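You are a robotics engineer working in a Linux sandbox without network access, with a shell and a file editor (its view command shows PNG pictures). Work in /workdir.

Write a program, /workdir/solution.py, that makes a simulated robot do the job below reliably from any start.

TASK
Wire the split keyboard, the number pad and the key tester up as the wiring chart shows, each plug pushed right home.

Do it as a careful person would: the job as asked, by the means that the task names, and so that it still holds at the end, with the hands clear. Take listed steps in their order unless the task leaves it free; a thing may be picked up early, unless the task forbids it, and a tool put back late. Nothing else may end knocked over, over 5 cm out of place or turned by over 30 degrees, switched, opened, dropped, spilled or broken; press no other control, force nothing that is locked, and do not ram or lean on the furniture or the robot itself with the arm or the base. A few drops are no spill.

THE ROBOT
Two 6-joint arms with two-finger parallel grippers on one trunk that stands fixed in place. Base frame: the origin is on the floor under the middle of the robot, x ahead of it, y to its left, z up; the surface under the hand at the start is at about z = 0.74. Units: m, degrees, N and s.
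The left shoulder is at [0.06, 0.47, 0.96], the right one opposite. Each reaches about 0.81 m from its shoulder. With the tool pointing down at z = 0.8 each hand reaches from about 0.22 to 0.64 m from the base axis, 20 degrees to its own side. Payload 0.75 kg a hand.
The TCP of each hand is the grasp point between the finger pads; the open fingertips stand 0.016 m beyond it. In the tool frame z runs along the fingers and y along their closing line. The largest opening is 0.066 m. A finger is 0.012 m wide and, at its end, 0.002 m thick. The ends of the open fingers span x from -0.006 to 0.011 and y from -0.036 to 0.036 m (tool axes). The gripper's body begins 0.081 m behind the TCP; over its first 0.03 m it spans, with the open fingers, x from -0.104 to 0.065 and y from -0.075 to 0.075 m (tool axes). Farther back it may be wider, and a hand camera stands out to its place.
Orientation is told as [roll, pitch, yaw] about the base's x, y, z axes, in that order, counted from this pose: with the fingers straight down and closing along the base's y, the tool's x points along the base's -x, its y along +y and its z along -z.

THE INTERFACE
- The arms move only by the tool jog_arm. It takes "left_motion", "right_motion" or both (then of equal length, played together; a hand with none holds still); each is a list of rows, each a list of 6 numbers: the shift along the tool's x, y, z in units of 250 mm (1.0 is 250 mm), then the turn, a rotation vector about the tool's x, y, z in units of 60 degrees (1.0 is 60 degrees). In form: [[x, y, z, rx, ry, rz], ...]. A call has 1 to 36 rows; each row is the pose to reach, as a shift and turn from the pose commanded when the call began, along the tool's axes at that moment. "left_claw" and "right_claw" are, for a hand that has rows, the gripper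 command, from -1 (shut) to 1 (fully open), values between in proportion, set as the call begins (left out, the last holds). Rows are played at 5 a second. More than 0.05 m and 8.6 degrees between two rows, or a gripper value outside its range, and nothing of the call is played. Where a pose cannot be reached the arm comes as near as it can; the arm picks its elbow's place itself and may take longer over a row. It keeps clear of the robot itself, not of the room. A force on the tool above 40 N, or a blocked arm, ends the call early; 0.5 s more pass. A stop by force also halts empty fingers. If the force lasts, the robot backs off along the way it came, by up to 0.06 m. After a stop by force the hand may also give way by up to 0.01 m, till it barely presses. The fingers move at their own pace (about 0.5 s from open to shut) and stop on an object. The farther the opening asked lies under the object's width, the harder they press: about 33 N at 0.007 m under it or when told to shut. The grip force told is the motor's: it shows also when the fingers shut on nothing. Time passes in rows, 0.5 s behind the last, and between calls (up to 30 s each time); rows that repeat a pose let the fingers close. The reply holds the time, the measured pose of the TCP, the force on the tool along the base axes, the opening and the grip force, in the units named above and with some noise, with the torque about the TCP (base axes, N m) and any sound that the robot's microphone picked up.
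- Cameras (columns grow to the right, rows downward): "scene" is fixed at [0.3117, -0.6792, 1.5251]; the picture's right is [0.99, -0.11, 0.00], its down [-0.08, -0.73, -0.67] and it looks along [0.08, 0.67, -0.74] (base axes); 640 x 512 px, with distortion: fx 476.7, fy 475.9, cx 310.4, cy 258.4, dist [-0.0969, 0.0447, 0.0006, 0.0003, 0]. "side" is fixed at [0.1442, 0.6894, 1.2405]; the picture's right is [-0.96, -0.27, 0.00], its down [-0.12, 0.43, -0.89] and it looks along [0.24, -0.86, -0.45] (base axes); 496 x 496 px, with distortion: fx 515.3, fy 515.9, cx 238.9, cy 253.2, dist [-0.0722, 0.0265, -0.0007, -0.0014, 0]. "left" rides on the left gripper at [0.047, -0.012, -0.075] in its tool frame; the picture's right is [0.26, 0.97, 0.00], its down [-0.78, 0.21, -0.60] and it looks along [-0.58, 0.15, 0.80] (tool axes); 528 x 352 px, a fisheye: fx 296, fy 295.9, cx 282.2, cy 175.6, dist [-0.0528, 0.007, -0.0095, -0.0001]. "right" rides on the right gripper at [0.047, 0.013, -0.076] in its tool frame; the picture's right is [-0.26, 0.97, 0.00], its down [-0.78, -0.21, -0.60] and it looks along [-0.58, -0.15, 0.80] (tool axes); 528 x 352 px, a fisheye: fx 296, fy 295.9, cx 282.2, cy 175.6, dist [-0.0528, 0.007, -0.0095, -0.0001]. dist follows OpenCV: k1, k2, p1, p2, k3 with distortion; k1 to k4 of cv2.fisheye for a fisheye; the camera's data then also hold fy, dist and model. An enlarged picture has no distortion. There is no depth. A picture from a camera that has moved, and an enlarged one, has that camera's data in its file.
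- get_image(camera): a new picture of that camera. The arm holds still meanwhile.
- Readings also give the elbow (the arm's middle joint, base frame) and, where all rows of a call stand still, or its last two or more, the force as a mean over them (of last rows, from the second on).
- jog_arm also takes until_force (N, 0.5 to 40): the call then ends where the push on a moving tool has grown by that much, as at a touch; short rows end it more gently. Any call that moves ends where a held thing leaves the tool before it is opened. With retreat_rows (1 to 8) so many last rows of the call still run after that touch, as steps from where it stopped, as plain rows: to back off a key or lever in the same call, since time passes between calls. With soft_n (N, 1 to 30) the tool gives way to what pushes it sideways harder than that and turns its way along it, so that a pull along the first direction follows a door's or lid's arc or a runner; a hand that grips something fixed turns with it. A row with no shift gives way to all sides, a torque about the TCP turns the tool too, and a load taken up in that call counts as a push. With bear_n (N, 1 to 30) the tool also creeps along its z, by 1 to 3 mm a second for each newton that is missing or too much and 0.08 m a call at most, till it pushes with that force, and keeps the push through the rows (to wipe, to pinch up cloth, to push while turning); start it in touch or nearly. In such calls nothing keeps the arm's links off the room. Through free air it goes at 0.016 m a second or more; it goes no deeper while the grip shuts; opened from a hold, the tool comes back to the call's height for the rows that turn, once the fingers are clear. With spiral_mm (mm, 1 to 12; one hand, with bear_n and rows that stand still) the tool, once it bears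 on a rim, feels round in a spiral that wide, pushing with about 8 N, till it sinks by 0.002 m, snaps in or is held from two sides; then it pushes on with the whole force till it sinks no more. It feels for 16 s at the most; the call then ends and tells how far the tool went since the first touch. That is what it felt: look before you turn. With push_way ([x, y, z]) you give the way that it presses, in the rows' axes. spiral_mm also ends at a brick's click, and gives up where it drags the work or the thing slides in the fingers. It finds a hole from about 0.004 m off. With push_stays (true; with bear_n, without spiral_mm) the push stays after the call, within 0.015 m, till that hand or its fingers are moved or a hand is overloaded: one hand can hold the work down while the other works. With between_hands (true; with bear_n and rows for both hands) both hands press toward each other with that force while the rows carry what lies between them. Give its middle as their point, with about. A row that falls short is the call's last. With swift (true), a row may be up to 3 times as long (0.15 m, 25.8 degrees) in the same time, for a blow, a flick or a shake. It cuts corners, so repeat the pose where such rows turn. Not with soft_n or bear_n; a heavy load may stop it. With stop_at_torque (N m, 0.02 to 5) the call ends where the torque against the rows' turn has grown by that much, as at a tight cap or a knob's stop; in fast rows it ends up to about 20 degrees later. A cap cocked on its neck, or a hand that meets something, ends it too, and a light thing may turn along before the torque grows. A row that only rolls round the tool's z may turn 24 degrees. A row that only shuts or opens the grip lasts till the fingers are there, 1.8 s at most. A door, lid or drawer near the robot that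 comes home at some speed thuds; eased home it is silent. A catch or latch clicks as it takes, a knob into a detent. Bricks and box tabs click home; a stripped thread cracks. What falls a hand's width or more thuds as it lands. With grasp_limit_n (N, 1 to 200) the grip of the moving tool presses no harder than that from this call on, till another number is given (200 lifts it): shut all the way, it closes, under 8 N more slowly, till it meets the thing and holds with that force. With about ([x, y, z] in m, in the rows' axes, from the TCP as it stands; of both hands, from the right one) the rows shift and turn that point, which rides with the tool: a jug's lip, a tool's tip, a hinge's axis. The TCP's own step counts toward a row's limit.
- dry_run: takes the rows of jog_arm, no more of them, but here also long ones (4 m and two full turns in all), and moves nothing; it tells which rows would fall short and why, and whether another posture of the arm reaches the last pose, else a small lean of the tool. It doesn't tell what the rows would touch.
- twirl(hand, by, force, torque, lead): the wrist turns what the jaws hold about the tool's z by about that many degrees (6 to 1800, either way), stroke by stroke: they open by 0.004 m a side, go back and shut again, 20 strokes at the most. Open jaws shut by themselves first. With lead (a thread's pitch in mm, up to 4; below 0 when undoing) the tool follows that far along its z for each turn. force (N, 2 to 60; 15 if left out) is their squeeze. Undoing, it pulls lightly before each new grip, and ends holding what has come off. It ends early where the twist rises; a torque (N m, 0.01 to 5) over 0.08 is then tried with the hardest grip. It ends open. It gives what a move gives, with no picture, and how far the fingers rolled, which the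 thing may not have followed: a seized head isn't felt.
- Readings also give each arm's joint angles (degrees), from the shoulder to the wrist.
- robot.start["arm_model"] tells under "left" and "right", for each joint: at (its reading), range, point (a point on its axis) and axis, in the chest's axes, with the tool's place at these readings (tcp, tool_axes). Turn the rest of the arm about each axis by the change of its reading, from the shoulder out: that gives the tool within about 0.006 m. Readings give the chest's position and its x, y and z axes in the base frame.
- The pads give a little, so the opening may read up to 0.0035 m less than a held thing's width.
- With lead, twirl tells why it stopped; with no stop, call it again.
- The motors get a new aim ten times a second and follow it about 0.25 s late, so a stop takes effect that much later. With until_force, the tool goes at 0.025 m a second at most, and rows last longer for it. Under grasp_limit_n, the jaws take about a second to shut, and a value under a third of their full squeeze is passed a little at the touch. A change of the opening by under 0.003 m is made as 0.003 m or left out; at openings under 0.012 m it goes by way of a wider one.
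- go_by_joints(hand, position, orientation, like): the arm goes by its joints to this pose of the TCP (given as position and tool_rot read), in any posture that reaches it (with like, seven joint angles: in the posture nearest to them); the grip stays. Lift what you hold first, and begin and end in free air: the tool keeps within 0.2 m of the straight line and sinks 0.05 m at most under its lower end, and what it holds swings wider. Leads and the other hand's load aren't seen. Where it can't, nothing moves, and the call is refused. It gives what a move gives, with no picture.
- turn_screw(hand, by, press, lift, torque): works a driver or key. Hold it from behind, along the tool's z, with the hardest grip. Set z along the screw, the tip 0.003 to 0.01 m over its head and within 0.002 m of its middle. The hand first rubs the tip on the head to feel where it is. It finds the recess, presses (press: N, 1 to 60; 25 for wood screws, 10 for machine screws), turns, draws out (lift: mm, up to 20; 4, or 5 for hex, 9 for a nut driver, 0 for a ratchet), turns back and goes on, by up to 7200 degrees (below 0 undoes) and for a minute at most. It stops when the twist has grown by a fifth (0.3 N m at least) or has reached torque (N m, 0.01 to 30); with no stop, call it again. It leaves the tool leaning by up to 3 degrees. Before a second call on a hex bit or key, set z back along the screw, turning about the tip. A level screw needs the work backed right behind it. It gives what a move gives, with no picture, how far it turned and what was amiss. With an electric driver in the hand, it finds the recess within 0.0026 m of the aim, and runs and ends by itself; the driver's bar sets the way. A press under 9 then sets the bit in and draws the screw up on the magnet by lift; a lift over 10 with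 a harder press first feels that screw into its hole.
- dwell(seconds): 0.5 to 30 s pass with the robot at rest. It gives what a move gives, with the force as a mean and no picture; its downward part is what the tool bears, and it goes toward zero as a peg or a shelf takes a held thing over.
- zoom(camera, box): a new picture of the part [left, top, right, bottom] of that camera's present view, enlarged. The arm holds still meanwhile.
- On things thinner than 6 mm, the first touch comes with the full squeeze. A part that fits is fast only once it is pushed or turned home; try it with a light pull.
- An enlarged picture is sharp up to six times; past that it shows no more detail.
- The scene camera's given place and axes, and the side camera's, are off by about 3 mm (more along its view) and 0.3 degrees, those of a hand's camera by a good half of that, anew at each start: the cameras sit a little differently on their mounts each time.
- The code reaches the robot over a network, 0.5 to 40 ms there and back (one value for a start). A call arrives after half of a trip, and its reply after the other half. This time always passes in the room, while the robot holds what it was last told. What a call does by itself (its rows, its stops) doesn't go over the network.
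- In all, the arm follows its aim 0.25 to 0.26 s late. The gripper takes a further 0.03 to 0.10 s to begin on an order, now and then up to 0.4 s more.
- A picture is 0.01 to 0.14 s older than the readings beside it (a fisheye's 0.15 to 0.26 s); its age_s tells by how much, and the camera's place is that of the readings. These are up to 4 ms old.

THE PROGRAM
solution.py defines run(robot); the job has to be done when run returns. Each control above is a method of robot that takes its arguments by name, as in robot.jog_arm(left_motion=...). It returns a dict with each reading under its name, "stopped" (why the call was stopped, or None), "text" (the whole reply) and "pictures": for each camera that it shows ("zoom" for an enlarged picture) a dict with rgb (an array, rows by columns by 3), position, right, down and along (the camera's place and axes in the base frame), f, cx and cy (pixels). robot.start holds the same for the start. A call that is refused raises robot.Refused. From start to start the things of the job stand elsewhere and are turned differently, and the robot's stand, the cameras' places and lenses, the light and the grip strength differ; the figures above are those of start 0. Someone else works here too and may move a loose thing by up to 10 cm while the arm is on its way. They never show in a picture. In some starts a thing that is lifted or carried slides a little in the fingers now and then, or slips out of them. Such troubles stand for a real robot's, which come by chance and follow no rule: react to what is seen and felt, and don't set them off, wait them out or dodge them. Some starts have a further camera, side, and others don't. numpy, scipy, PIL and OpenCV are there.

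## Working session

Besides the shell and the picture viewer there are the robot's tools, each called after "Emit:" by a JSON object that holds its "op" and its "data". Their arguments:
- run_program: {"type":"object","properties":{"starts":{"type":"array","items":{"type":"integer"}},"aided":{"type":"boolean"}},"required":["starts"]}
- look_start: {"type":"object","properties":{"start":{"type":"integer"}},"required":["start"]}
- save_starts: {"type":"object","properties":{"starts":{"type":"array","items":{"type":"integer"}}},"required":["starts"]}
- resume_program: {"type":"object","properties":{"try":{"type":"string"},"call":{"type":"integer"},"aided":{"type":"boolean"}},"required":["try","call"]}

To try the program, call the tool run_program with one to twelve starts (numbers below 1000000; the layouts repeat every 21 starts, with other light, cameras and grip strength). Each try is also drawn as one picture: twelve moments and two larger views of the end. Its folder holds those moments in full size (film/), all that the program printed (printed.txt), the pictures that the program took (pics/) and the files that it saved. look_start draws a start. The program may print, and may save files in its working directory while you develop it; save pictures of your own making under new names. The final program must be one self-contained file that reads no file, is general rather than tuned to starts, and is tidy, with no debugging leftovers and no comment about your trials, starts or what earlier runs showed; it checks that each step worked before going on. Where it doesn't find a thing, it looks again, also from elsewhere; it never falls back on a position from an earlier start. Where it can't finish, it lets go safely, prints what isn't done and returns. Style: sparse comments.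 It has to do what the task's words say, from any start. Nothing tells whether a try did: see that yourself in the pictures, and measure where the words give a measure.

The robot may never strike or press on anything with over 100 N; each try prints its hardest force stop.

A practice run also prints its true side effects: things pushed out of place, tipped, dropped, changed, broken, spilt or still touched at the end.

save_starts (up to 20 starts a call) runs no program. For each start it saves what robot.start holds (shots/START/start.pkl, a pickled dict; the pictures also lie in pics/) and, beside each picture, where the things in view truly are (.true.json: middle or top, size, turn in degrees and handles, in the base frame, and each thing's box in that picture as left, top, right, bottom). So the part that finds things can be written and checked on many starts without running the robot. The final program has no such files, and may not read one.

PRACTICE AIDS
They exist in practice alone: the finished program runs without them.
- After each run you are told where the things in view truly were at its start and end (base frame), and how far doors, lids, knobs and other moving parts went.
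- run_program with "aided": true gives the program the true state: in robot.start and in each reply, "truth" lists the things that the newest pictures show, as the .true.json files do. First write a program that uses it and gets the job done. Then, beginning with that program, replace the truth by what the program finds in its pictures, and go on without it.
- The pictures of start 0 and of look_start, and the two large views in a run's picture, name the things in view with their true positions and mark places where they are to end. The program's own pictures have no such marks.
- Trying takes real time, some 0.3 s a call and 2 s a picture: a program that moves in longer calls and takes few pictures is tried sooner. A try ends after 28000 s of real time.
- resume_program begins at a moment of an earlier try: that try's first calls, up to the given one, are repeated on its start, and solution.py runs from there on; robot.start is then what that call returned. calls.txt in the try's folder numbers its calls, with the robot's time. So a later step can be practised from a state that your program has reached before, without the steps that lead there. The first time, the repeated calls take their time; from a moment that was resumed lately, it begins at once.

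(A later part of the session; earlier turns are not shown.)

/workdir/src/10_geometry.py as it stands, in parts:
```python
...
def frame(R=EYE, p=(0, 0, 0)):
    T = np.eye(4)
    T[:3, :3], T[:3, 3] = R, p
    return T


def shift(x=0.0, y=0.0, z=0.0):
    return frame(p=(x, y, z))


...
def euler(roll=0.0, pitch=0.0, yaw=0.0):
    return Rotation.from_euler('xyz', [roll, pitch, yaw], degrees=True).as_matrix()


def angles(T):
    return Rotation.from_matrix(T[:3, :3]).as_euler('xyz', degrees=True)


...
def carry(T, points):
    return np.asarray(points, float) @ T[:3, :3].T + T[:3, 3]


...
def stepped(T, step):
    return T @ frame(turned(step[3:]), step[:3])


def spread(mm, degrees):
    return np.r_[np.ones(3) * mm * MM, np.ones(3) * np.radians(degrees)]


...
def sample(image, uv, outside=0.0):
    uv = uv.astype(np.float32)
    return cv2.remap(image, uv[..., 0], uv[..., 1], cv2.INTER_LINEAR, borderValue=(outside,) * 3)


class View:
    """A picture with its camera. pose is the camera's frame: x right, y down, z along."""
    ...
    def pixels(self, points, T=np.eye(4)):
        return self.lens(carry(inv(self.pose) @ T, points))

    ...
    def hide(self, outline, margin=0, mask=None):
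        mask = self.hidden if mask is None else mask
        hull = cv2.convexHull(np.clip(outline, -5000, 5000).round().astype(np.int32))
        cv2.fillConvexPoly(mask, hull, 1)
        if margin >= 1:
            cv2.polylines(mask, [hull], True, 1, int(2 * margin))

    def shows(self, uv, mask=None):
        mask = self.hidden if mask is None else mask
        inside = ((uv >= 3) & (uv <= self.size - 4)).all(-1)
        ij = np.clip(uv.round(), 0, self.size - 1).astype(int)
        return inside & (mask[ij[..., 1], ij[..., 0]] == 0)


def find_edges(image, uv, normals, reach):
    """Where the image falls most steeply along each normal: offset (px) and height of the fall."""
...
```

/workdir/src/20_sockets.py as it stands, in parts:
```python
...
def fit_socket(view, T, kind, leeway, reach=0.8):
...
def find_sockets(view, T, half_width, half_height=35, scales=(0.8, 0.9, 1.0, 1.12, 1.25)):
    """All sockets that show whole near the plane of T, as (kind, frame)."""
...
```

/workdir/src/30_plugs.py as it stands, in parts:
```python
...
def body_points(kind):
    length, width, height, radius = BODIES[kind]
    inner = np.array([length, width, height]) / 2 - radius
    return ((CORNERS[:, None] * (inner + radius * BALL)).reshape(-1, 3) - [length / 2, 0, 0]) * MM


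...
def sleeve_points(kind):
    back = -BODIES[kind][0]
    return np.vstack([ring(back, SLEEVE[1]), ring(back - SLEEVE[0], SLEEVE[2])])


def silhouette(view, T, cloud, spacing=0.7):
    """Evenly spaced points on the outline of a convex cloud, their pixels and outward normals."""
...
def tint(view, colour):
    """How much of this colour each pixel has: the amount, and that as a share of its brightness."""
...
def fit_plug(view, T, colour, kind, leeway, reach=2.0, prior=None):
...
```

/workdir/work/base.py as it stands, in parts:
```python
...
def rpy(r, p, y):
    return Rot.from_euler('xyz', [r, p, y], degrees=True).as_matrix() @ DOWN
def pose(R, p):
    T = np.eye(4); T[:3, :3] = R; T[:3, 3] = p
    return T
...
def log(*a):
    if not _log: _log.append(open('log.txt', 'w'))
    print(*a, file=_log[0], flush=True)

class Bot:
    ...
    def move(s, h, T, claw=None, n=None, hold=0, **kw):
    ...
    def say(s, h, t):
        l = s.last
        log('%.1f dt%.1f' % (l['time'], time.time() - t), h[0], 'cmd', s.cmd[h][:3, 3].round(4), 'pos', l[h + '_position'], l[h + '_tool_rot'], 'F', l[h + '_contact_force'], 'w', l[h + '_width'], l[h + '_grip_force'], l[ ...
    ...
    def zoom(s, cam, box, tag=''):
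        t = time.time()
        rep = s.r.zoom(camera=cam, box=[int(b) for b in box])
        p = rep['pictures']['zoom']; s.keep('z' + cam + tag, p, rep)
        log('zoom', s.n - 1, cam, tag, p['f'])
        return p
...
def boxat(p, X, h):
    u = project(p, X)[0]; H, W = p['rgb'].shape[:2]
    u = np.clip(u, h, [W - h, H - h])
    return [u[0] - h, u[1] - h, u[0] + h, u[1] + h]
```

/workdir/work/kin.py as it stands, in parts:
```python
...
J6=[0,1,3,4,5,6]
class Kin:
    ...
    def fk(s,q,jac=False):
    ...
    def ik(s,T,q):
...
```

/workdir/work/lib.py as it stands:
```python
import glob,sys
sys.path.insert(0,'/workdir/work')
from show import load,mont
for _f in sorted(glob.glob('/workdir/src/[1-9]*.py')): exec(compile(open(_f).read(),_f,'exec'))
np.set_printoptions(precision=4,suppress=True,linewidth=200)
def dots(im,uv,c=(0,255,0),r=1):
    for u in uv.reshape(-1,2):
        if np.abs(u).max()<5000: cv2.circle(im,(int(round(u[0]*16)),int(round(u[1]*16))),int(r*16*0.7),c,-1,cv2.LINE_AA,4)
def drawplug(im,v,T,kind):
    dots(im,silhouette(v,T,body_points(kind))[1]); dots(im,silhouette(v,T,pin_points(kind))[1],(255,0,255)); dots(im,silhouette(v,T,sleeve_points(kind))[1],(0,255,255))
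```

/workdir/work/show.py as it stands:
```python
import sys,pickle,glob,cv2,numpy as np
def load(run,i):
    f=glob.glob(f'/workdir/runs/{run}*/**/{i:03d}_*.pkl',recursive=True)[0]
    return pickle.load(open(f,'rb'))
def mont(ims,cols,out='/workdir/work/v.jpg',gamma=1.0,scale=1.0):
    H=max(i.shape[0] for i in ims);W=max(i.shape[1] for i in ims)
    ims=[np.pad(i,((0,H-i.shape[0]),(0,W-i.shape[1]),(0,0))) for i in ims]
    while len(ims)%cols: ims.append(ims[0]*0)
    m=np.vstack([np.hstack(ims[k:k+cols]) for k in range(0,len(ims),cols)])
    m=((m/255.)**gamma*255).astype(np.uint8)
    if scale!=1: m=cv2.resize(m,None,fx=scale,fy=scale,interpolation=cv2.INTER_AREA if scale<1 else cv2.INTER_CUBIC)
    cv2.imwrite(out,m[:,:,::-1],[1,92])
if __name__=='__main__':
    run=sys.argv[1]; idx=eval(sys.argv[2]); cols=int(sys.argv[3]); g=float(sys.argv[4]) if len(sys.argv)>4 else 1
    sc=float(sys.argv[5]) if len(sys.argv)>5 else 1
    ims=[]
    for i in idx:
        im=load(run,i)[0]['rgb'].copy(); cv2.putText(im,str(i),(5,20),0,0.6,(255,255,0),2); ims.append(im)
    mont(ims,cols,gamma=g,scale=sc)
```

```bash
cd /workdir/work; cat > cal4.py <<'E'
from lib import *
from kin import Kin,rpy
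import pickle
import matplotlib
E
python3 -c "import matplotlib" 2>&1; cat > cal4.py <<'E'
from lib import *
from kin import Kin,rpy
import pickle
st=pickle.load(open('/workdir/shots/0/start.pkl','rb')); K=Kin(st,'left')
S=None; cmd=frame(rpy(0,-20,0),[0.45,0.13,0.785]); i=67
for ax in (1,2,0):
  for d in [2]*5+[-2]*10+[2]*5:
    cmd[ax,3]+=d/1000
    pic,r=load('006',i); i+=1; v=View(pic)
    if S is None: S=[s for s in find_sockets(v,shift(0.49,0.13,0.77),30) if s[0]=='usb_a'][0][1]; S0=S
    S,sh=fit_socket(v,S,'usb_a',spread(5,3),1.5)
    T=frame(rpy(*r['left_tool_rot']),r['left_position'])
    q=K.ik(T,np.array(r['left_joint angles'])[[0,1,3,4,5,6]])[0]; qc=K.ik(cmd,q)[0]
    print(ax,'cmd',((cmd[:3,3]-[.45,.13,.785])*1e3).round(0),'read',((T[:3,3]-[.45,.13,.785])*1e3).round(1),'drift',((S-S0)[:3,3]*1e3).round(2),(angles(S)-angles(S0)).round(1),'qerr',(qc-q).round(2))
E
python3 cal4.py | sed 's/  */ /g'
```

```text
Traceback (most recent call last):
  File "<string>", line 1, in <module>
    import matplotlib
ModuleNotFoundError: No module named 'matplotlib'
1 cmd [0. 2. 0.] read [-1.5 0.8 7.6] drift [-0.01 -0. 0. ] [-0. -0. -0.] qerr [-0.32 1.15 -0.6 0.45 -0.07 -0.79]
1 cmd [0. 4. 0.] read [-3.3 1.9 5. ] drift [-0.44 0.26 -0.58] [ 0. -0.1 -0.1] qerr [-0.54 0.9 -0.71 0.56 0.12 -0.98]
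1 cmd [0. 6. 0.] read [-3.8 3.2 4.1] drift [0.53 0.1 0.25] [-0.1 -0.1 -0. ] qerr [-0.61 0.71 -0.49 0.32 -0.07 -0.76]
1 cmd [0. 8. 0.] read [-4.5 6.6 1.5] drift [0.52 0.86 0.13] [-0.2 -0.2 -0.2] qerr [-0.56 0.5 -0.64 0.38 -0.02 -0.95]
1 cmd [ 0. 10. 0.] read [-5.3 10.2 -1.3] drift [0.38 0.65 0.19] [-0.2 -0.3 -0.2] qerr [-0.5 0.3 -0.88 0.44 0.13 -1.05]
1 cmd [0. 8. 0.] read [-5.4 10.5 -1.3] drift [-0.16 -0.31 0.66] [-0.1 -0.3 -0.2] qerr [-0.34 0.51 -1.31 0.57 0.29 -1.06]
1 cmd [0. 6. 0.] read [-5.5 11. -1.1] drift [ 0.04 -0.6 0.67] [-0.2 -0.4 -0.2] qerr [-0.13 0.76 -1.72 0.53 0.37 -0.87]
1 cmd [0. 4. 0.] read [-5.3 10.1 0. ] drift [ 0.47 -1.59 1.44] [-0.2 -0.4 -0.3] qerr [-0.05 1.01 -1.97 0.65 0.44 -0.88]
1 cmd [0. 2. 0.] read [-3.7 7.4 2.4] drift [ 0.31 -1.88 1.15] [-0.2 -0.3 -0.2] qerr [ 0. 1.19 -1.84 0.75 0.48 -0.84]
1 cmd [0. 0. 0.] read [-2.9 5.3 4.7] drift [ 0.61 -1.53 1.74] [-0.2 -0.3 -0.2] qerr [ 0.03 1.45 -1.85 0.83 0.44 -0.8 ]
1 cmd [ 0. -2. 0.] read [-2.5 4. 5.5] drift [ 0.24 -0.97 0.77] [-0.1 -0.2 -0.1] qerr [ 0.16 1.62 -1.99 0.71 0.54 -0.59]
1 cmd [ 0. -4. 0.] read [-2. 2.3 7.2] drift [ 0.86 -0.73 1.3 ] [-0.1 -0.2 0. ] qerr [ 0.21 1.85 -2.06 0.71 0.51 -0.59]
1 cmd [ 0. -6. 0.] read [-2.5 0. 7.3] drift [ 0.51 -1.11 1.04] [-0.1 -0.1 -0.1] qerr [ 0.12 1.86 -2.06 0.77 0.42 -0.62]
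1 cmd [ 0. -8. 0.] read [-2.2 -2.7 8. ] drift [ 0.84 -1.2 1.24] [-0.1 -0.1 -0.1] qerr [ 0.1 1.85 -1.87 0.67 0.28 -0.42]
1 cmd [ 0. -10. 0.] read [-2.5 -4.8 7.3] drift [ 0.57 -1.34 0.94] [-0. -0.1 -0. ] qerr [ 0.06 1.79 -1.93 0.73 0.38 -0.53]
1 cmd [ 0. -8. 0.] read [-2.4 -5.2 7.4] drift [ 1.27 -0.62 1.16] [-0. -0.1 0.2] qerr [-0.13 1.58 -1.52 0.75 0.26 -0.68]
1 cmd [ 0. -6. 0.] read [-2.3 -5.4 7.1] drift [ 1.03 -0.27 0.85] [ 0.1 -0.1 0.2] qerr [-0.27 1.33 -1.09 0.64 0.15 -0.68]
1 cmd [ 0. -4. 0.] read [-2.6 -5.4 6.7] drift [0.53 0.04 0.53] [ 0. -0.1 0.1] qerr [-0.47 1.09 -0.72 0.63 -0.04 -0.82]
1 cmd [ 0. -2. 0.] read [-3.5 -3.3 4.4] drift [1.23 0.56 0.6 ] [-0. -0.2 0.1] qerr [-0.51 0.85 -0.73 0.55 0.01 -0.87]
1 cmd [0. 0. 0.] read [-3.8 -0.2 2.3] drift [ 1. 1.54 -0.05] [ 0. -0.1 0.2] qerr [-0.43 0.67 -0.82 0.48 0.07 -0.9 ]
2 cmd [0. 0. 2.] read [-4.5 0.4 1.8] drift [ 0.35 -0.12 0.72] [-0. -0.2 -0.1] qerr [-0.43 0.46 -0.99 0.56 0.32 -0.96]
2 cmd [0. 0. 4.] read [-4.6 1. 1.9] drift [ 0.61 -0.39 1.26] [-0.1 -0.3 -0. ] qerr [-0.41 0.23 -0.97 0.62 0.32 -0.95]
2 cmd [0. 0. 6.] read [-5.1 1.4 4. ] drift [ 0.51 -0.35 2.27] [-0.1 -0.3 0. ] qerr [-0.42 0.34 -1.16 0.66 0.39 -1. ]
2 cmd [0. 0. 8.] read [-5.3 1.8 6.3] drift [ 0.7 -0.51 1.96] [-0.1 -0.2 -0.1] qerr [-0.4 0.45 -1.28 0.66 0.42 -0.99]
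2 cmd [ 0. 0. 10.] read [-5.9 2.5 7.4] drift [ 0.81 -0.23 1.58] [-0.1 -0.2 -0. ] qerr [-0.39 0.38 -1.31 0.54 0.27 -0.81]
2 cmd [0. 0. 8.] read [-5.8 2.5 7.9] drift [ 0.92 -0.34 1.02] [-0. -0.2 -0. ] qerr [-0.41 0.68 -1.32 0.55 0.05 -0.78]
2 cmd [0. 0. 6.] read [-5.4 2. 7.9] drift [ 1.04 -0.73 0.9 ] [-0.2 -0.2 -0.1] qerr [-0.38 0.91 -1.33 0.44 0.06 -0.61]
2 cmd [0. 0. 4.] read [-4.7 1. 8.2] drift [ 1.04 -0.73 1.15] [-0.2 -0.2 -0.1] qerr [-0.38 1.15 -1.31 0.39 0.18 -0.5 ]
2 cmd [0. 0. 2.] read [-4. 0.5 8.6] drift [ 1.12 -0.6 1.12] [-0.1 -0.2 0. ] qerr [-0.37 1.4 -1.27 0.44 0.13 -0.37]
2 cmd [0. 0. 0.] read [-3.1 -0.2 7.4] drift [ 0.71 -0.5 -0.06] [-0.1 -0.2 -0. ] qerr [-0.36 1.42 -1.19 0.55 0.28 -0.52]
2 cmd [ 0. 0. -2.] read [-2.9 -0.4 5.8] drift [ 0.79 -0.53 0.14] [-0. -0.2 0.1] qerr [-0.34 1.46 -1.16 0.48 0.29 -0.52]
2 cmd [ 0. 0. -4.] read [-2.5 -0.9 5.8] drift [ 0.79 -0.61 0.76] [-0.1 -0.2 0.1] qerr [-0.35 1.66 -1.1 0.43 0.18 -0.42]
2 cmd [ 0. 0. -6.] read [-2.6 -0.8 3.4] drift [ 0.45 -0.45 -0.1 ] [-0.1 -0.2 -0. ] qerr [-0.38 1.6 -1.09 0.53 0.12 -0.54]
2 cmd [ 0. 0. -8.] read [-3.2 0.1 0.6] drift [ 0.18 -0.46 -0.64] [ 0. -0.1 0.1] qerr [-0.34 1.56 -1.16 0.41 -0.01 -0.35]
2 cmd [ 0. 0. -10.] read [-2.9 -0.1 -1. ] drift [ 0.37 -0.25 0.06] [-0.1 -0.3 0. ] qerr [-0.33 1.62 -1.21 0.47 0.12 -0.39]
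2 cmd [ 0. 0. -8.] read [-3. 0. -1.1] drift [ 0.4 -0.2 0.76] [-0. -0.2 0. ] qerr [-0.34 1.33 -1.11 0.5 0.16 -0.46]
2 cmd [ 0. 0. -6.] read [-3.7 1. -1.6] drift [-0.2 0.03 0.62] [ 0.1 -0.1 0.2] qerr [-0.32 1.08 -1.17 0.52 0.15 -0.64]
2 cmd [ 0. 0. -4.] read [-4. 1.5 -1.7] drift [ 0.32 -0.75 0.85] [-0. -0.3 0.1] qerr [-0.32 0.84 -1.18 0.59 0.21 -0.84]
2 cmd [ 0. 0. -2.] read [-4.5 2.3 -1.8] drift [ 0.04 -0.18 0.77] [ 0.1 -0.1 0.1] qerr [-0.33 0.64 -1.25 0.72 0.24 -1.02]
2 cmd [0. 0. 0.] read [-4.9 2.7 -1.9] drift [ 0.04 -0.47 0.68] [-0. -0.2 0.1] qerr [-0.32 0.37 -1.17 0.64 0.18 -0.9 ]
0 cmd [2. 0. 0.] read [-4.8 2.9 -1.7] drift [ 0.47 -0.45 0.77] [-0.1 -0.3 0. ] qerr [-0.42 0.62 -1.59 0.56 0.32 -0.79]
0 cmd [4. 0. 0.] read [-1.8 2.9 0.6] drift [ 1.54 -0.39 0.89] [-0.3 0.7 -1.2] qerr [-0.34 0.84 -1.5 0.48 0.16 -0.66]
0 cmd [6. 0. 0.] read [0.9 2. 2.5] drift [ 2.27 -0.62 -0.46] [-0.1 -1.1 -1.5] qerr [-0.36 1.06 -1.56 0.64 0.39 -0.85]
0 cmd [8. 0. 0.] read [2.8 1.9 3.8] drift [ 1.82 -0.16 1.75] [-0.2 -0.2 -0. ] qerr [-0.34 1.25 -1.63 0.5 0.37 -0.7 ]
0 cmd [10. 0. 0.] read [4.6 1.2 5.5] drift [ 1.47 -0.26 1.31] [-0.1 -0.2 0.1] qerr [-0.43 1.45 -1.63 0.52 0.27 -0.84]
0 cmd [8. 0. 0.] read [4.9 1. 5.8] drift [0.59 0.19 0.38] [ 0. -0.1 0.1] qerr [-0.24 1.27 -1.24 0.44 0.26 -0.56]
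0 cmd [6. 0. 0.] read [4.5 1.3 5.1] drift [ 0.06 0.55 -0.21] [-0. -0. -0.] qerr [-0.11 1.02 -0.9 0.45 0.14 -0.41]
0 cmd [4. 0. 0.] read [3. 3. 3.2] drift [0.14 0.7 0.09] [ 0. -0. 0.] qerr [ 0.08 0.81 -0.89 0.36 0.1 -0.22]
0 cmd [2. 0. 0.] read [1.1 4.9 0.9] drift [-0.32 0.31 -0.02] [-0. -0.2 -0. ] qerr [ 0.24 0.6 -0.98 0.36 0.12 -0.24]
0 cmd [0. 0. 0.] read [-1.2 5.1 -0.6] drift [-1.29 -0.43 -0.33] [-0.1 -0.2 -0.2] qerr [ 0.24 0.43 -0.98 0.35 0.17 -0.18]
0 cmd [-2. 0. 0.] read [-4.2 4.7 -1.3] drift [-1.23 -1.48 1.42] [-0.1 -0.3 -0.2] qerr [ 0.08 0.37 -1.02 0.5 0.14 -0.47]
0 cmd [-4. 0. 0.] read [-6.6 5.5 -1.8] drift [-0.77 -1.05 0.76] [-0.1 -0.4 -0.2] qerr [ 0.11 0.43 -1.27 0.59 0.32 -0.56]
0 cmd [-6. 0. 0.] read [-7.6 4.8 -2.3] drift [-0.13 -1.44 0.91] [-0.1 -0.4 -0.1] qerr [ 0.14 0.19 -0.92 0.53 0.22 -0.46]
0 cmd [-8. 0. 0.] read [-10. 4.4 -2. ] drift [-0.56 -1.41 0.88] [-0.1 -0.4 -0.1] qerr [ 0.07 0.22 -0.91 0.52 0.16 -0.51]
0 cmd [-10. 0. 0.] read [-12. 4.5 -2.5] drift [-0.29 -1.53 1.07] [-0.2 -0.4 -0.1] qerr [ 0.08 0.17 -0.94 0.56 0.23 -0.55]
0 cmd [-8. 0. 0.] read [-12. 4.5 -2.4] drift [ 0.39 -1.17 1.14] [-0.1 -0.4 0. ] qerr [-0.1 0.38 -1.33 0.69 0.34 -0.87]
0 cmd [-6. 0. 0.] read [-12.2 4.7 -2.3] drift [ 0.25 -1.12 1.03] [-0. -0.3 -0.1] qerr [-0.28 0.6 -1.7 0.7 0.33 -0.99]
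0 cmd [-4. 0. 0.] read [-11.6 3.8 -1.1] drift [ 0.69 -1.36 1.44] [-0.1 -0.4 -0.1] qerr [-0.46 0.87 -1.97 0.77 0.47 -1.02]
0 cmd [-2. 0. 0.] read [-8.5 3.9 0.7] drift [ 1.91 -0.63 1.79] [-0.2 -0.5 -0. ] qerr [-0.36 1.04 -1.89 0.72 0.38 -0.92]
0 cmd [0. 0. 0.] read [-6.6 3. 2.3] drift [ 1.7 -0.74 1.74] [-0.1 -0.4 0.1] qerr [-0.45 1.25 -1.97 0.84 0.47 -1.16]
```

```bash
cd /workdir/work; cat > cal5.py <<'E'
from lib import *
from scipy.optimize import least_squares
plugs=[('red','barrel',(.416,.056),3),('yellow','usb_a',(.424,.196),-12),('yellow','usb_c',(.402,.099),-12),('blue','usb_c',(.391,-.21),6),('green','jack',(.396,-.289),17),('blue','usb_a',(.374,-.021),5)]
BODIES.update({'barrel': (26, 11, 11, 1.8), 'usb_a': (26, 16, 9, 1.4), 'usb_c': (26, 13, 8, 1.4), 'jack': (26, 10.5, 10.5, 1.8)})
PINS.update({'barrel': (9, 5.5, 5.5), 'usb_a': (8, 12, 4.5), 'usb_c': (6, 8.4, 2.6), 'jack': (13, 3.5, 3.5)})
ims=[]
for n,(c,k,p,yaw) in enumerate(plugs):
    vs=[];Ts=[]
    for j in range(5):
        pic=load('006',n*10+j*2+1)[0]; v=View(pic); T=frame(euler(yaw=yaw),[*p,0.745])@shift(0.013)
        m=cv2.morphologyEx((tint(v,c)[1]>0.2).astype('u1'),cv2.MORPH_OPEN,np.ones((45,45),'u1')); _,lab,st,cen=cv2.connectedComponentsWithStats(m); jj=1+st[1:,4].argmax()
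        cc=carry(inv(v.pose)@T,[-0.013,0,0]); want=np.r_[(cen[jj]-v.centre)/v.f,1]*cc[2]; T[:3,3]+=v.pose[:3,:3]@(want-cc)
        T,sh=fit_plug(v,T,c,k,spread(10,[3,3,10]),3); vs.append((v,pic)); Ts.append(T)
    d=np.array(BODIES[k],float)
    for it in range(4):
        data=[]
        for (v,_),T in zip(vs,Ts):
            P,uv,nn=silhouette(v,T,body_points(k),0.3); mask=v.hidden.copy(); v.hide(v.pixels(sleeve_points(k),T),6,mask); s=v.shows(uv,mask)
            off,fall=find_edges(tint(v,c)[0],uv[s],nn[s],4); data.append((uv[s]+nn[s]*off[:,None],nn[s]))
        def res(x):
            BODIES[k]=(26,*x[:3]); cl=body_points(k); out=[]
            for j,((v,_),T,(q,nn)) in enumerate(zip(vs,Ts,data)):
                u=v.pixels(cl,stepped(T,x[3+6*j:9+6*j]*1e-3)); out.append((nn@u.T).max(1)-(q*nn).sum(1))
                out.append(x[6+6*j:9+6*j]*0.01)
            return np.concatenate(out)
        r=least_squares(res,np.r_[d[1:],np.zeros(30)],loss='cauchy',f_scale=0.4,max_nfev=25); d[1:]=r.x[:3]; BODIES[k]=tuple(d)
        Ts=[stepped(T,r.x[3+6*j:9+6*j]*1e-3) for j,T in enumerate(Ts)]
    print(c,k,d.round(2),'mad',np.median(abs(r.fun)).round(2),[np.r_[T[2,3]*1e3,angles(T)].round(1) for T in Ts[:3]])
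    if n in (0,1,3,4):
      for j in (0,2,3):
        v,pic=vs[j]; im=pic['rgb'].copy(); drawplug(im,v,Ts[j],k); u=v.pixels([-0.013,0,0],Ts[j]).astype(int); u=np.clip(u,200,328); ims.append(im[u[1]-200:u[1]+200,u[0]-140:u[0]+140])
mont(ims,6,gamma=0.8,scale=1.1)
E
python3 cal5.py
```

```text
red barrel [26.   10.9  11.37  2.26] mad 0.15 [array([745.7,   0.9,  -0.4,   2. ]), array([747.7,   0.4,  -0.7,   1.2]), array([748.6,   1.4,   0.4,   0.9])]
yellow usb_a [26.   15.96  9.05  1.55] mad 0.11 [array([746.3,   0.5,  -1.1, -13.7]), array([747.5,   1.6,  -0.6, -14. ]), array([746.9,   1.2,  -1. , -14.5])]
yellow usb_c [26.   12.96  8.32  1.57] mad 0.11 [array([745.9,  -0.1,  -1.7, -13.4]), array([747.4,   1.2,  -1.1, -13.8]), array([747.4,   1.6,  -1.9, -14.4])]
blue usb_c [26.   12.89  8.58  1.45] mad 0.18 [array([742.9,  -0.7,  -0.3,   6.8]), array([744.6,  -0.7,  -0.4,   7. ]), array([742.2,  -3.1,  -2.4,   7. ])]
green jack [26.    9.85 10.1   2.22] mad 0.3 [array([746.4,  -6.6,   1.7,  18.6]), array([744.1,  -4. ,   0.9,  19.4]), array([741.5,  -6.9,   0.7,  19.1])]
blue usb_a [26.   15.96  9.06  1.55] mad 0.1 [array([743.4,  -1.2,   0.6,   6.9]), array([743.7,  -1.9,  -0.2,   6.3]), array([743.5,  -2. ,  -1. ,   6.1])]
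```

View /workdir/work/v.jpg

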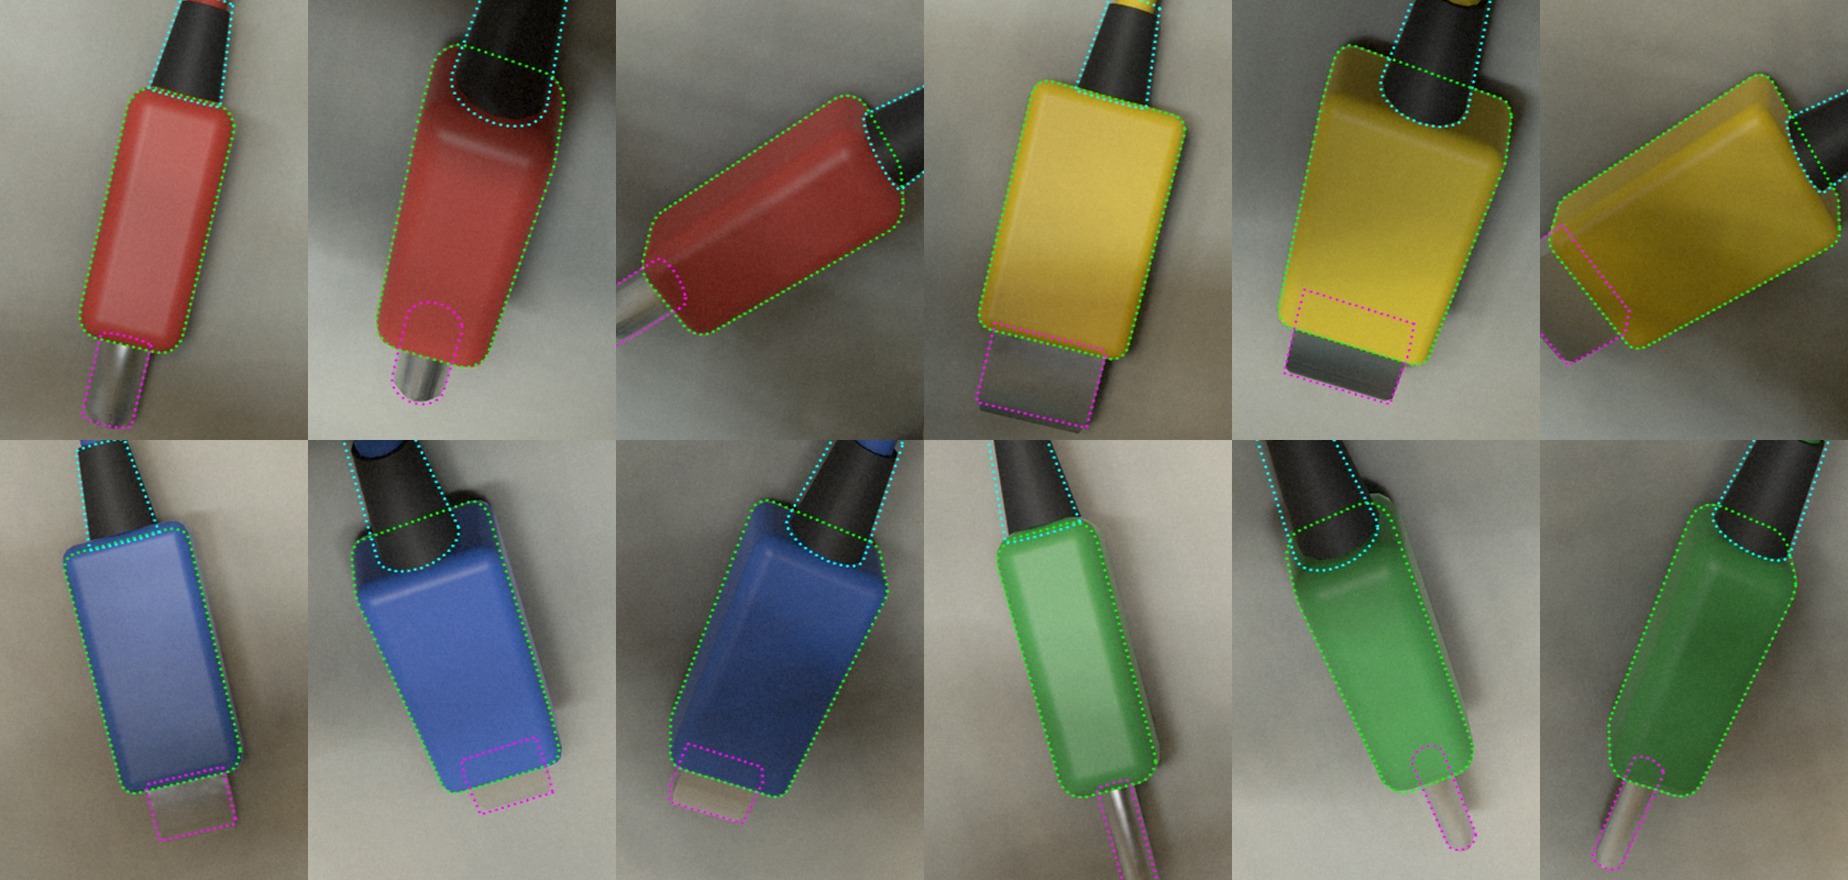

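```bash
cd /workdir; sed -i "s/^BODIES = .*/BODIES = {'barrel': (26, 11, 11, 2.0), 'usb_a': (26, 16, 9, 1.5), 'usb_c': (26, 13, 8.3, 1.5), 'jack': (26, 10, 10, 2.0)}/; s/^PINS = .*/PINS = {'barrel': (9, 5.5, 5.5), 'usb_a': (8, 12, 4.5), 'usb_c': (6, 8.4, 2.6), 'jack': (13, 3.5, 3.5)}/" src/30_plugs.py
(cat work/base.py; sed -n '3,/^if __name__/p' work/kin.py | grep -v __name__; cat) > solution.py <<'E'
def run(robot):
    b = Bot(robot); h = 'left'; K = Kin(robot.start, h)
    print(robot.dry_run(left_motion=[[0] * 6])['text'][:400])
    rec = []
    T0 = pose(rpy(0, -20, 0), [0.45, 0.13, 0.80])
    b.move(h, pose(rpy(0, -20, 0), [0.42, 0.15, 0.86]))
    b.last = robot.go_by_joints(hand=h, position=[0.45, 0.13, 0.80], orientation=[0, -20, 0]); b.cmd[h] = T0.copy(); b.say(h, time.time())
    log(b.last['text'])
    box = boxat(b.pic(h), [0.488, 0.125, 0.77], 75)
    q0 = K.ik(T0, np.array(b.last['left_joint angles'])[J6])[0]
    def note(tag, qc, pic=False):
        rec.append((tag, qc.copy(), {k: v for k, v in b.last.items() if k not in ('pictures', 'truth')}, b.n if pic else None))
        if pic: b.zoom(h, box, 'step')
    for k in range(6):
        b.last = robot.dwell(seconds=0.5 if k < 3 else 3); note('creep', q0, True)
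    for j in range(6):
        q = q0.copy(); st = (0.15, 0.3, 0.3, 0.6, 0.6, 0.6)[j]
        for n, d in enumerate([1] * 6 + [-1] * 12 + [1] * 6):
            q[j] += d * st
            b.move(h, K.fk(q), hold=3); note('j%d' % j, q, n in (5, 8, 11, 17, 20, 23))
    rng = np.random.default_rng(0)
    for trial in range(12):
        qa = q0 + rng.choice([-1, 1], 6) * [1, 2, 2, 2, 2, 2]
        b.move(h, K.fk(qa))
        sg = np.array([1, 1, -1, 1, 1, 1]) * np.array([0.6, 1.4, 1.4, 1, 1, 1])
        n = 16; per = 1 if trial < 6 else 2
        rows = [b.rows(h, K.fk(q0 + sg * (-1) ** (i // per) * (1 - i / n)))[-1] for i in range(n + 1)]
        b.last = robot.jog_arm(left_motion=rows + rows[-1:] * 2); b.cmd[h] = K.fk(q0); note('dither', q0, True)
    pickle.dump(rec, open('rec.pk', 'wb'))
E
```

```text
(no output)
```

Emit:
{"op": "run_program", "data": {"starts": [0], "aided": true}}

```text
start 0: the program ran to its end; ended at 268 s after 232 calls; force stops 0; side effects: none; picture: runs/007_start0/film.png
truly, at the start (base frame, m): red cable middle [0.319, 0.101, 0.743]; red plug middle [0.41, 0.156, 0.745], turned -87.0 degrees; red plug middle [0.416, 0.056, 0.745], turned -87.0 degrees; yellow cable middle [0.321, 0.167, 0.744]; yellow plug middle [0.424, 0.196, 0.744], turned -102.0 degrees; yellow plug middle [0.402, 0.099, 0.744], turned -102.0 degrees; blue cable middle [0.277, -0.125, 0.742]; blue plug middle [0.374, -0.021, 0.744], turned -85.0 degrees; blue plug middle [0.391, -0.21, 0.744], turned -84.0 degrees; green cable middle [0.319, -0.365, 0.743]; green plug middle [0.396, -0.289, 0.745], turned -73.0 degrees; green plug middle [0.426, -0.384, 0.745], turned -73.0 degrees; key tester middle [0.538, 0.128, 0.767], turned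 -93.0 degrees; power pack middle [0.538, 0.249, 0.773], turned -89.0 degrees; main keyboard half middle [0.535, -0.157, 0.761], turned -93.0 degrees; number pad middle [0.528, -0.015, 0.761], turned -96.0 degrees
truly, at the end (base frame, m): red cable middle [0.319, 0.101, 0.743]; red plug middle [0.41, 0.156, 0.745], turned -87.0 degrees; red plug middle [0.416, 0.056, 0.745], turned -87.0 degrees; yellow cable middle [0.321, 0.167, 0.744]; yellow plug middle [0.424, 0.196, 0.744], turned -102.0 degrees; yellow plug middle [0.402, 0.099, 0.744], turned -102.0 degrees; blue cable middle [0.277, -0.125, 0.742]; blue plug middle [0.374, -0.021, 0.744], turned -85.0 degrees; blue plug middle [0.391, -0.21, 0.744], turned -84.0 degrees; green cable middle [0.319, -0.365, 0.743]; green plug middle [0.396, -0.289, 0.745], turned -73.0 degrees; green plug middle [0.426, -0.384, 0.745], turned -73.0 degrees; key tester middle [0.538, 0.128, 0.767], turned -93.0 degrees; power pack middle [0.538, 0.249, 0.773], turned -89.0 degrees; number pad middle [0.528, -0.015, 0.761], turned -96.0 degrees; main keyboard half middle [0.535, -0.157, 0.761], turned -93.0 degrees
every row is in reach
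```

```bash
cd /workdir/work; cat > cal6.py <<'E'
from lib import *
from kin import Kin,rpy
import pickle
st=pickle.load(open('/workdir/shots/0/start.pkl','rb')); K=Kin(st,'left')
rec=pickle.load(open('/workdir/runs/007_start0/rec.pk','rb')); S0=None; out={}
for tag,qc,r,n in rec:
    T=frame(rpy(*r['left_tool_rot']),r['left_position']); q=K.ik(T,qc)[0]; qr=np.array(r['left_joint angles'])[[0,1,3,4,5,6]]
    J=K.fk(q,True)[1]; tau=J.T@np.r_[r.get('left_mean force',r['left_contact_force']),r['left_wrist_torque']]
    dr=None
    if n is not None:
        v=View(load('007',n)[0]); S=[s for s in find_sockets(v,shift(0.49,0.122,0.77),15,15,(1,)) if s[0]=='usb_a'][0][1]
        if S0 is None: S0=S
        dr=((S-S0)[:3,3]*1e3).round(1)
    if tag[0]=='j':
        j=int(tag[1]); out.setdefault(j,[]).append(((qc-q)[j],tau[j],dr))
    else: print(tag,r['time'],((T[:3,3]-[.45,.13,.80])*1e3).round(1),(qc-q).round(2),dr)
for j,o in out.items():
    e=np.array([a[0] for a in o]);t=np.array([a[1] for a in o])
    print(j,'err',e.round(2)); print('  K Nm/deg',np.polyfit(e,t,1).round(2),'drift',*[a[2] for a in o if a[2] is not None])
E
python3 cal6.py | sed 's/  */ /g'; head -c 500 ../runs/007_start0/printed.txt; sed -n 1,2p ../runs/007_start0/log.txt
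```

```text
creep 3.8 [-7.1 3.7 -8.8] [-0.33 -0.4 -1.08 0.16 0.06 -0.22] [0. 0. 0.]
creep 4.8 [-6.9 3.7 -8.7] [-0.31 -0.41 -1.04 0.14 0.04 -0.18] [ 0.2 -0.1 -0. ]
creep 5.8 [-6.8 3.6 -8.7] [-0.32 -0.44 -0.97 0.15 -0.03 -0.28] [ 0.3 -0.1 -0.1]
creep 9.3 [-6.3 3.3 -8.3] [-0.3 -0.48 -0.8 0.09 -0.14 -0.19] [ 0. -0.2 -0.3]
creep 12.8 [-5.9 3.2 -8.3] [-0.27 -0.47 -0.84 0.16 0.03 -0.22] [ 0.1 -0.1 -0.3]
creep 16.4 [-5.6 3.1 -8.8] [-0.26 -0.59 -0.74 0.18 0.02 -0.33] [-0. -0.1 -0.1]
dither 211.2 [ -5. 5.6 -15.9] [-0.06 -1.59 -0.36 0.24 -0.2 -0.32] [-0.3 -0.1 -0.3]
dither 216.2 [ -3.9 4.3 -10.9] [ 0.05 -0.98 -0.4 -0.2 -0.08 -0.04] [ 0.1 -0. -0.2]
dither 221.5 [ -4.4 4.5 -13.6] [-0.01 -1.32 -0.35 -0.04 -0.04 -0. ] [-0. -0.1 -0. ]
dither 226.5 [ -5.2 7. -17.4] [ 0.15 -1.69 -0.42 -0.24 -0.21 0.11] [-0.1 -0.2 0. ]
dither 231.6 [ -5.5 4.5 -13.3] [-0.15 -1.22 -0.48 0.1 -0.18 -0.05] [-0. -0.1 -0.1]
dither 236.8 [ -4.8 5.3 -11.6] [ 0.03 -1.02 -0.44 -0.21 -0.37 -0.07] [ 0. -0.1 -0.2]
dither 242.1 [ -5.3 4.7 -12. ] [-0.07 -1.02 -0.56 -0.07 -0.15 -0.02] [ 0. -0.1 -0. ]
dither 247.3 [ -4.8 5. -11.6] [ 0.05 -0.93 -0.65 -0.22 0.02 0.12] [0. 0.1 0. ]
dither 252.4 [ -4.4 3.5 -13. ] [-0.02 -1.27 -0.31 -0.25 0.06 -0.02] [0.2 0.1 0.1]
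dither 257.5 [ -5.1 4.6 -13.1] [-0.15 -1.18 -0.58 0.35 -0.01 -0.45] [-0. -0.1 -0.2]
dither 262.7 [ -3.9 5.3 -12.9] [ 0.04 -1.23 -0.39 0.15 -0.15 -0.18] [-0.2 -0.2 0.2]
dither 267.8 [ -3.5 5.2 -13.6] [ 0.11 -1.42 -0.12 -0.14 -0.32 0.03] [-0.7 0.6 -0.5]
0 err [-0.11 0.09 0.21 0.23 0.37 0.33 0.18 0.04 -0.14 -0.25 -0.34 -0.29 -0.31 -0.18 -0.18 -0.14 -0.1 -0.21 -0.05 0.1 0.22 0.37 0.19 0.32]
 K Nm/deg [-0.37 0.01] drift [ 0.2 -0.1 0. ] [ 0.3 -0.1 0. ] [ 0.1 -0.1 -0.2] [-0.1 0.2 -0.3] [-0.1 0.2 -0.2] [-0.1 -0.2 -0.1]
1 err [-0.47 -0.29 -0.65 -0.51 -0.36 -0.57 -0.84 -1.12 -1.39 -1.76 -2.02 -1.98 -2.08 -2.28 -2.12 -2.19 -2.18 -1.93 -1.62 -1.33 -1.03 -0.71 -0.46 -0.37]
 K Nm/deg [-0.46 -0.48] drift [-0.4 -0.2 -0.5] [-0.3 -0.3 0.3] [-0.1 -0.1 -0.1] [ 0.3 0.5 -0.3] [ 0.4 0.3 -0.5] [ 0.2 0.1 -0.1]
2 err [-0.56 -0.45 -0.4 -0.31 -0.38 -0.1 -0.36 -0.61 -0.79 -0.75 -0.62 -0.96 -1.05 -0.55 -0.77 -0.46 -0.62 -0.48 -0.3 -0.21 -0.12 0.07 0.24 0.14]
 K Nm/deg [-1.02 -0.27] drift [-0.1 -0.4 -0. ] [ 0.1 -0.4 -0.2] [ 0.3 -0.2 -0. ] [ 0.5 0.7 -0.4] [ 0.3 0.5 -0. ] [ 0.1 0.2 -0.3]
3 err [-0.2 -0.01 0.09 -0.13 -0.11 0.49 -0.1 -0.84 -0.26 0.01 -0.53 -0.04 -0.62 -0.69 -0.41 -0.34 -0.2 -0.22 0.02 -0.18 0.43 -0.13 -0.06 -0.19]
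 K Nm/deg [-0.05 -0.02] drift [ 0.3 0.1 -0. ] [0.2 0.1 0.1] [ 0.1 0. -0.2] [-0.1 0. -0.2] [-0.1 0.3 -0.2] [ 0. -0.1 -0.1]
4 err [ 0.36 0.47 0. -0.08 0.06 0.42 -0.53 -0.08 0.21 0.09 -0.44 -0.53 -0.65 -0.23 -0.29 -0.54 -0.39 -0.18 0.28 0.26 0.13 0.31 -0.04 0.44]
 K Nm/deg [-0.36 0.06] drift [-0.2 -0.3 -0.3] [ 0. -0. 0.] [-0.1 -0. -0.1] [ 0. 0.3 -0.2] [ 0.1 0.3 -0.1] [ 0.1 -0.1 -0. ]
5 err [ 0.13 0.34 0.38 0.12 0.38 -0.4 -0.96 -0.03 -0.02 -0.39 -0.32 0.05 -0.02 -0.38 -0.17 -0.7 -0.5 -0.4 0.26 0.69 0.05 0.41 0.47 0.61]
 K Nm/deg [-0.05 0. ] drift [-0. -0. -0.2] [ 0.2 -0.1 -0.1] [ 0. 0.6 -0.1] [ 0.2 0. -0.2] [ 0.1 -0. -0.3] [-0.2 0.1 -0.1]
every row is in reach
1.8 dt0.4 l cmd [0.42 0.15 0.86] pos [0.418, 0.1468, 0.8663] [-0.3, -19.8, -0.1] F [0.4, -0.2, 0.4] w 0.0659 0.2 
2.7 dt0.0 l cmd [0.45 0.13 0.8 ] pos [0.4424, 0.134, 0.7914] [1.2, -19.0, -0.6] F [-1.6, 2.1, 0.4] w 0.0659 0.1 
```

```bash
cd /workdir
cd work; cat > cal7.py <<'E'
from lib import *
from kin import rpy
ims=[]
for run,i,h in (('005',0,'left'),('003',7,'right')):
    pic,r=load(run,i); v=View(pic); T=frame(rpy(*r[h+'_tool_rot']),r[h+'_position']); w=r[h+'_width']; S=6
    print(h,inv(T)@v.pose)
    for sg in (-1,1):
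        xx,zz=np.meshgrid(np.arange(-35,30,1/S),np.arange(-45,22,1/S))
        P=np.stack([xx*MM,0*xx+sg*w/2,zz*MM],-1)
        im=np.clip(sample(v.rgb,v.pixels(P,T))*2.5,0,255).astype('u1')
        for k in range(-30,30,10): cv2.line(im,((k+35)*S,0),((k+35)*S,500),(255,0,0) if k else (0,0,255),1)
        for k in range(-40,21,10): cv2.line(im,(0,(k+45)*S),(500,(k+45)*S),(255,0,0) if k else (0,0,255),1)
        ims.append(im)
mont(ims,4)
E
python3 cal7.py
```

```text
left [[ 0.2551 -0.7763 -0.5765  0.0462]
 [ 0.9669  0.2049  0.1519 -0.0127]
 [ 0.0002 -0.5962  0.8029 -0.0752]
 [ 0.      0.      0.      1.    ]]
right [[-0.2569 -0.7757 -0.5764  0.0482]
 [ 0.9664 -0.2064 -0.1529  0.0118]
 [-0.0004 -0.5964  0.8027 -0.0764]
 [ 0.      0.      0.      1.    ]]
```

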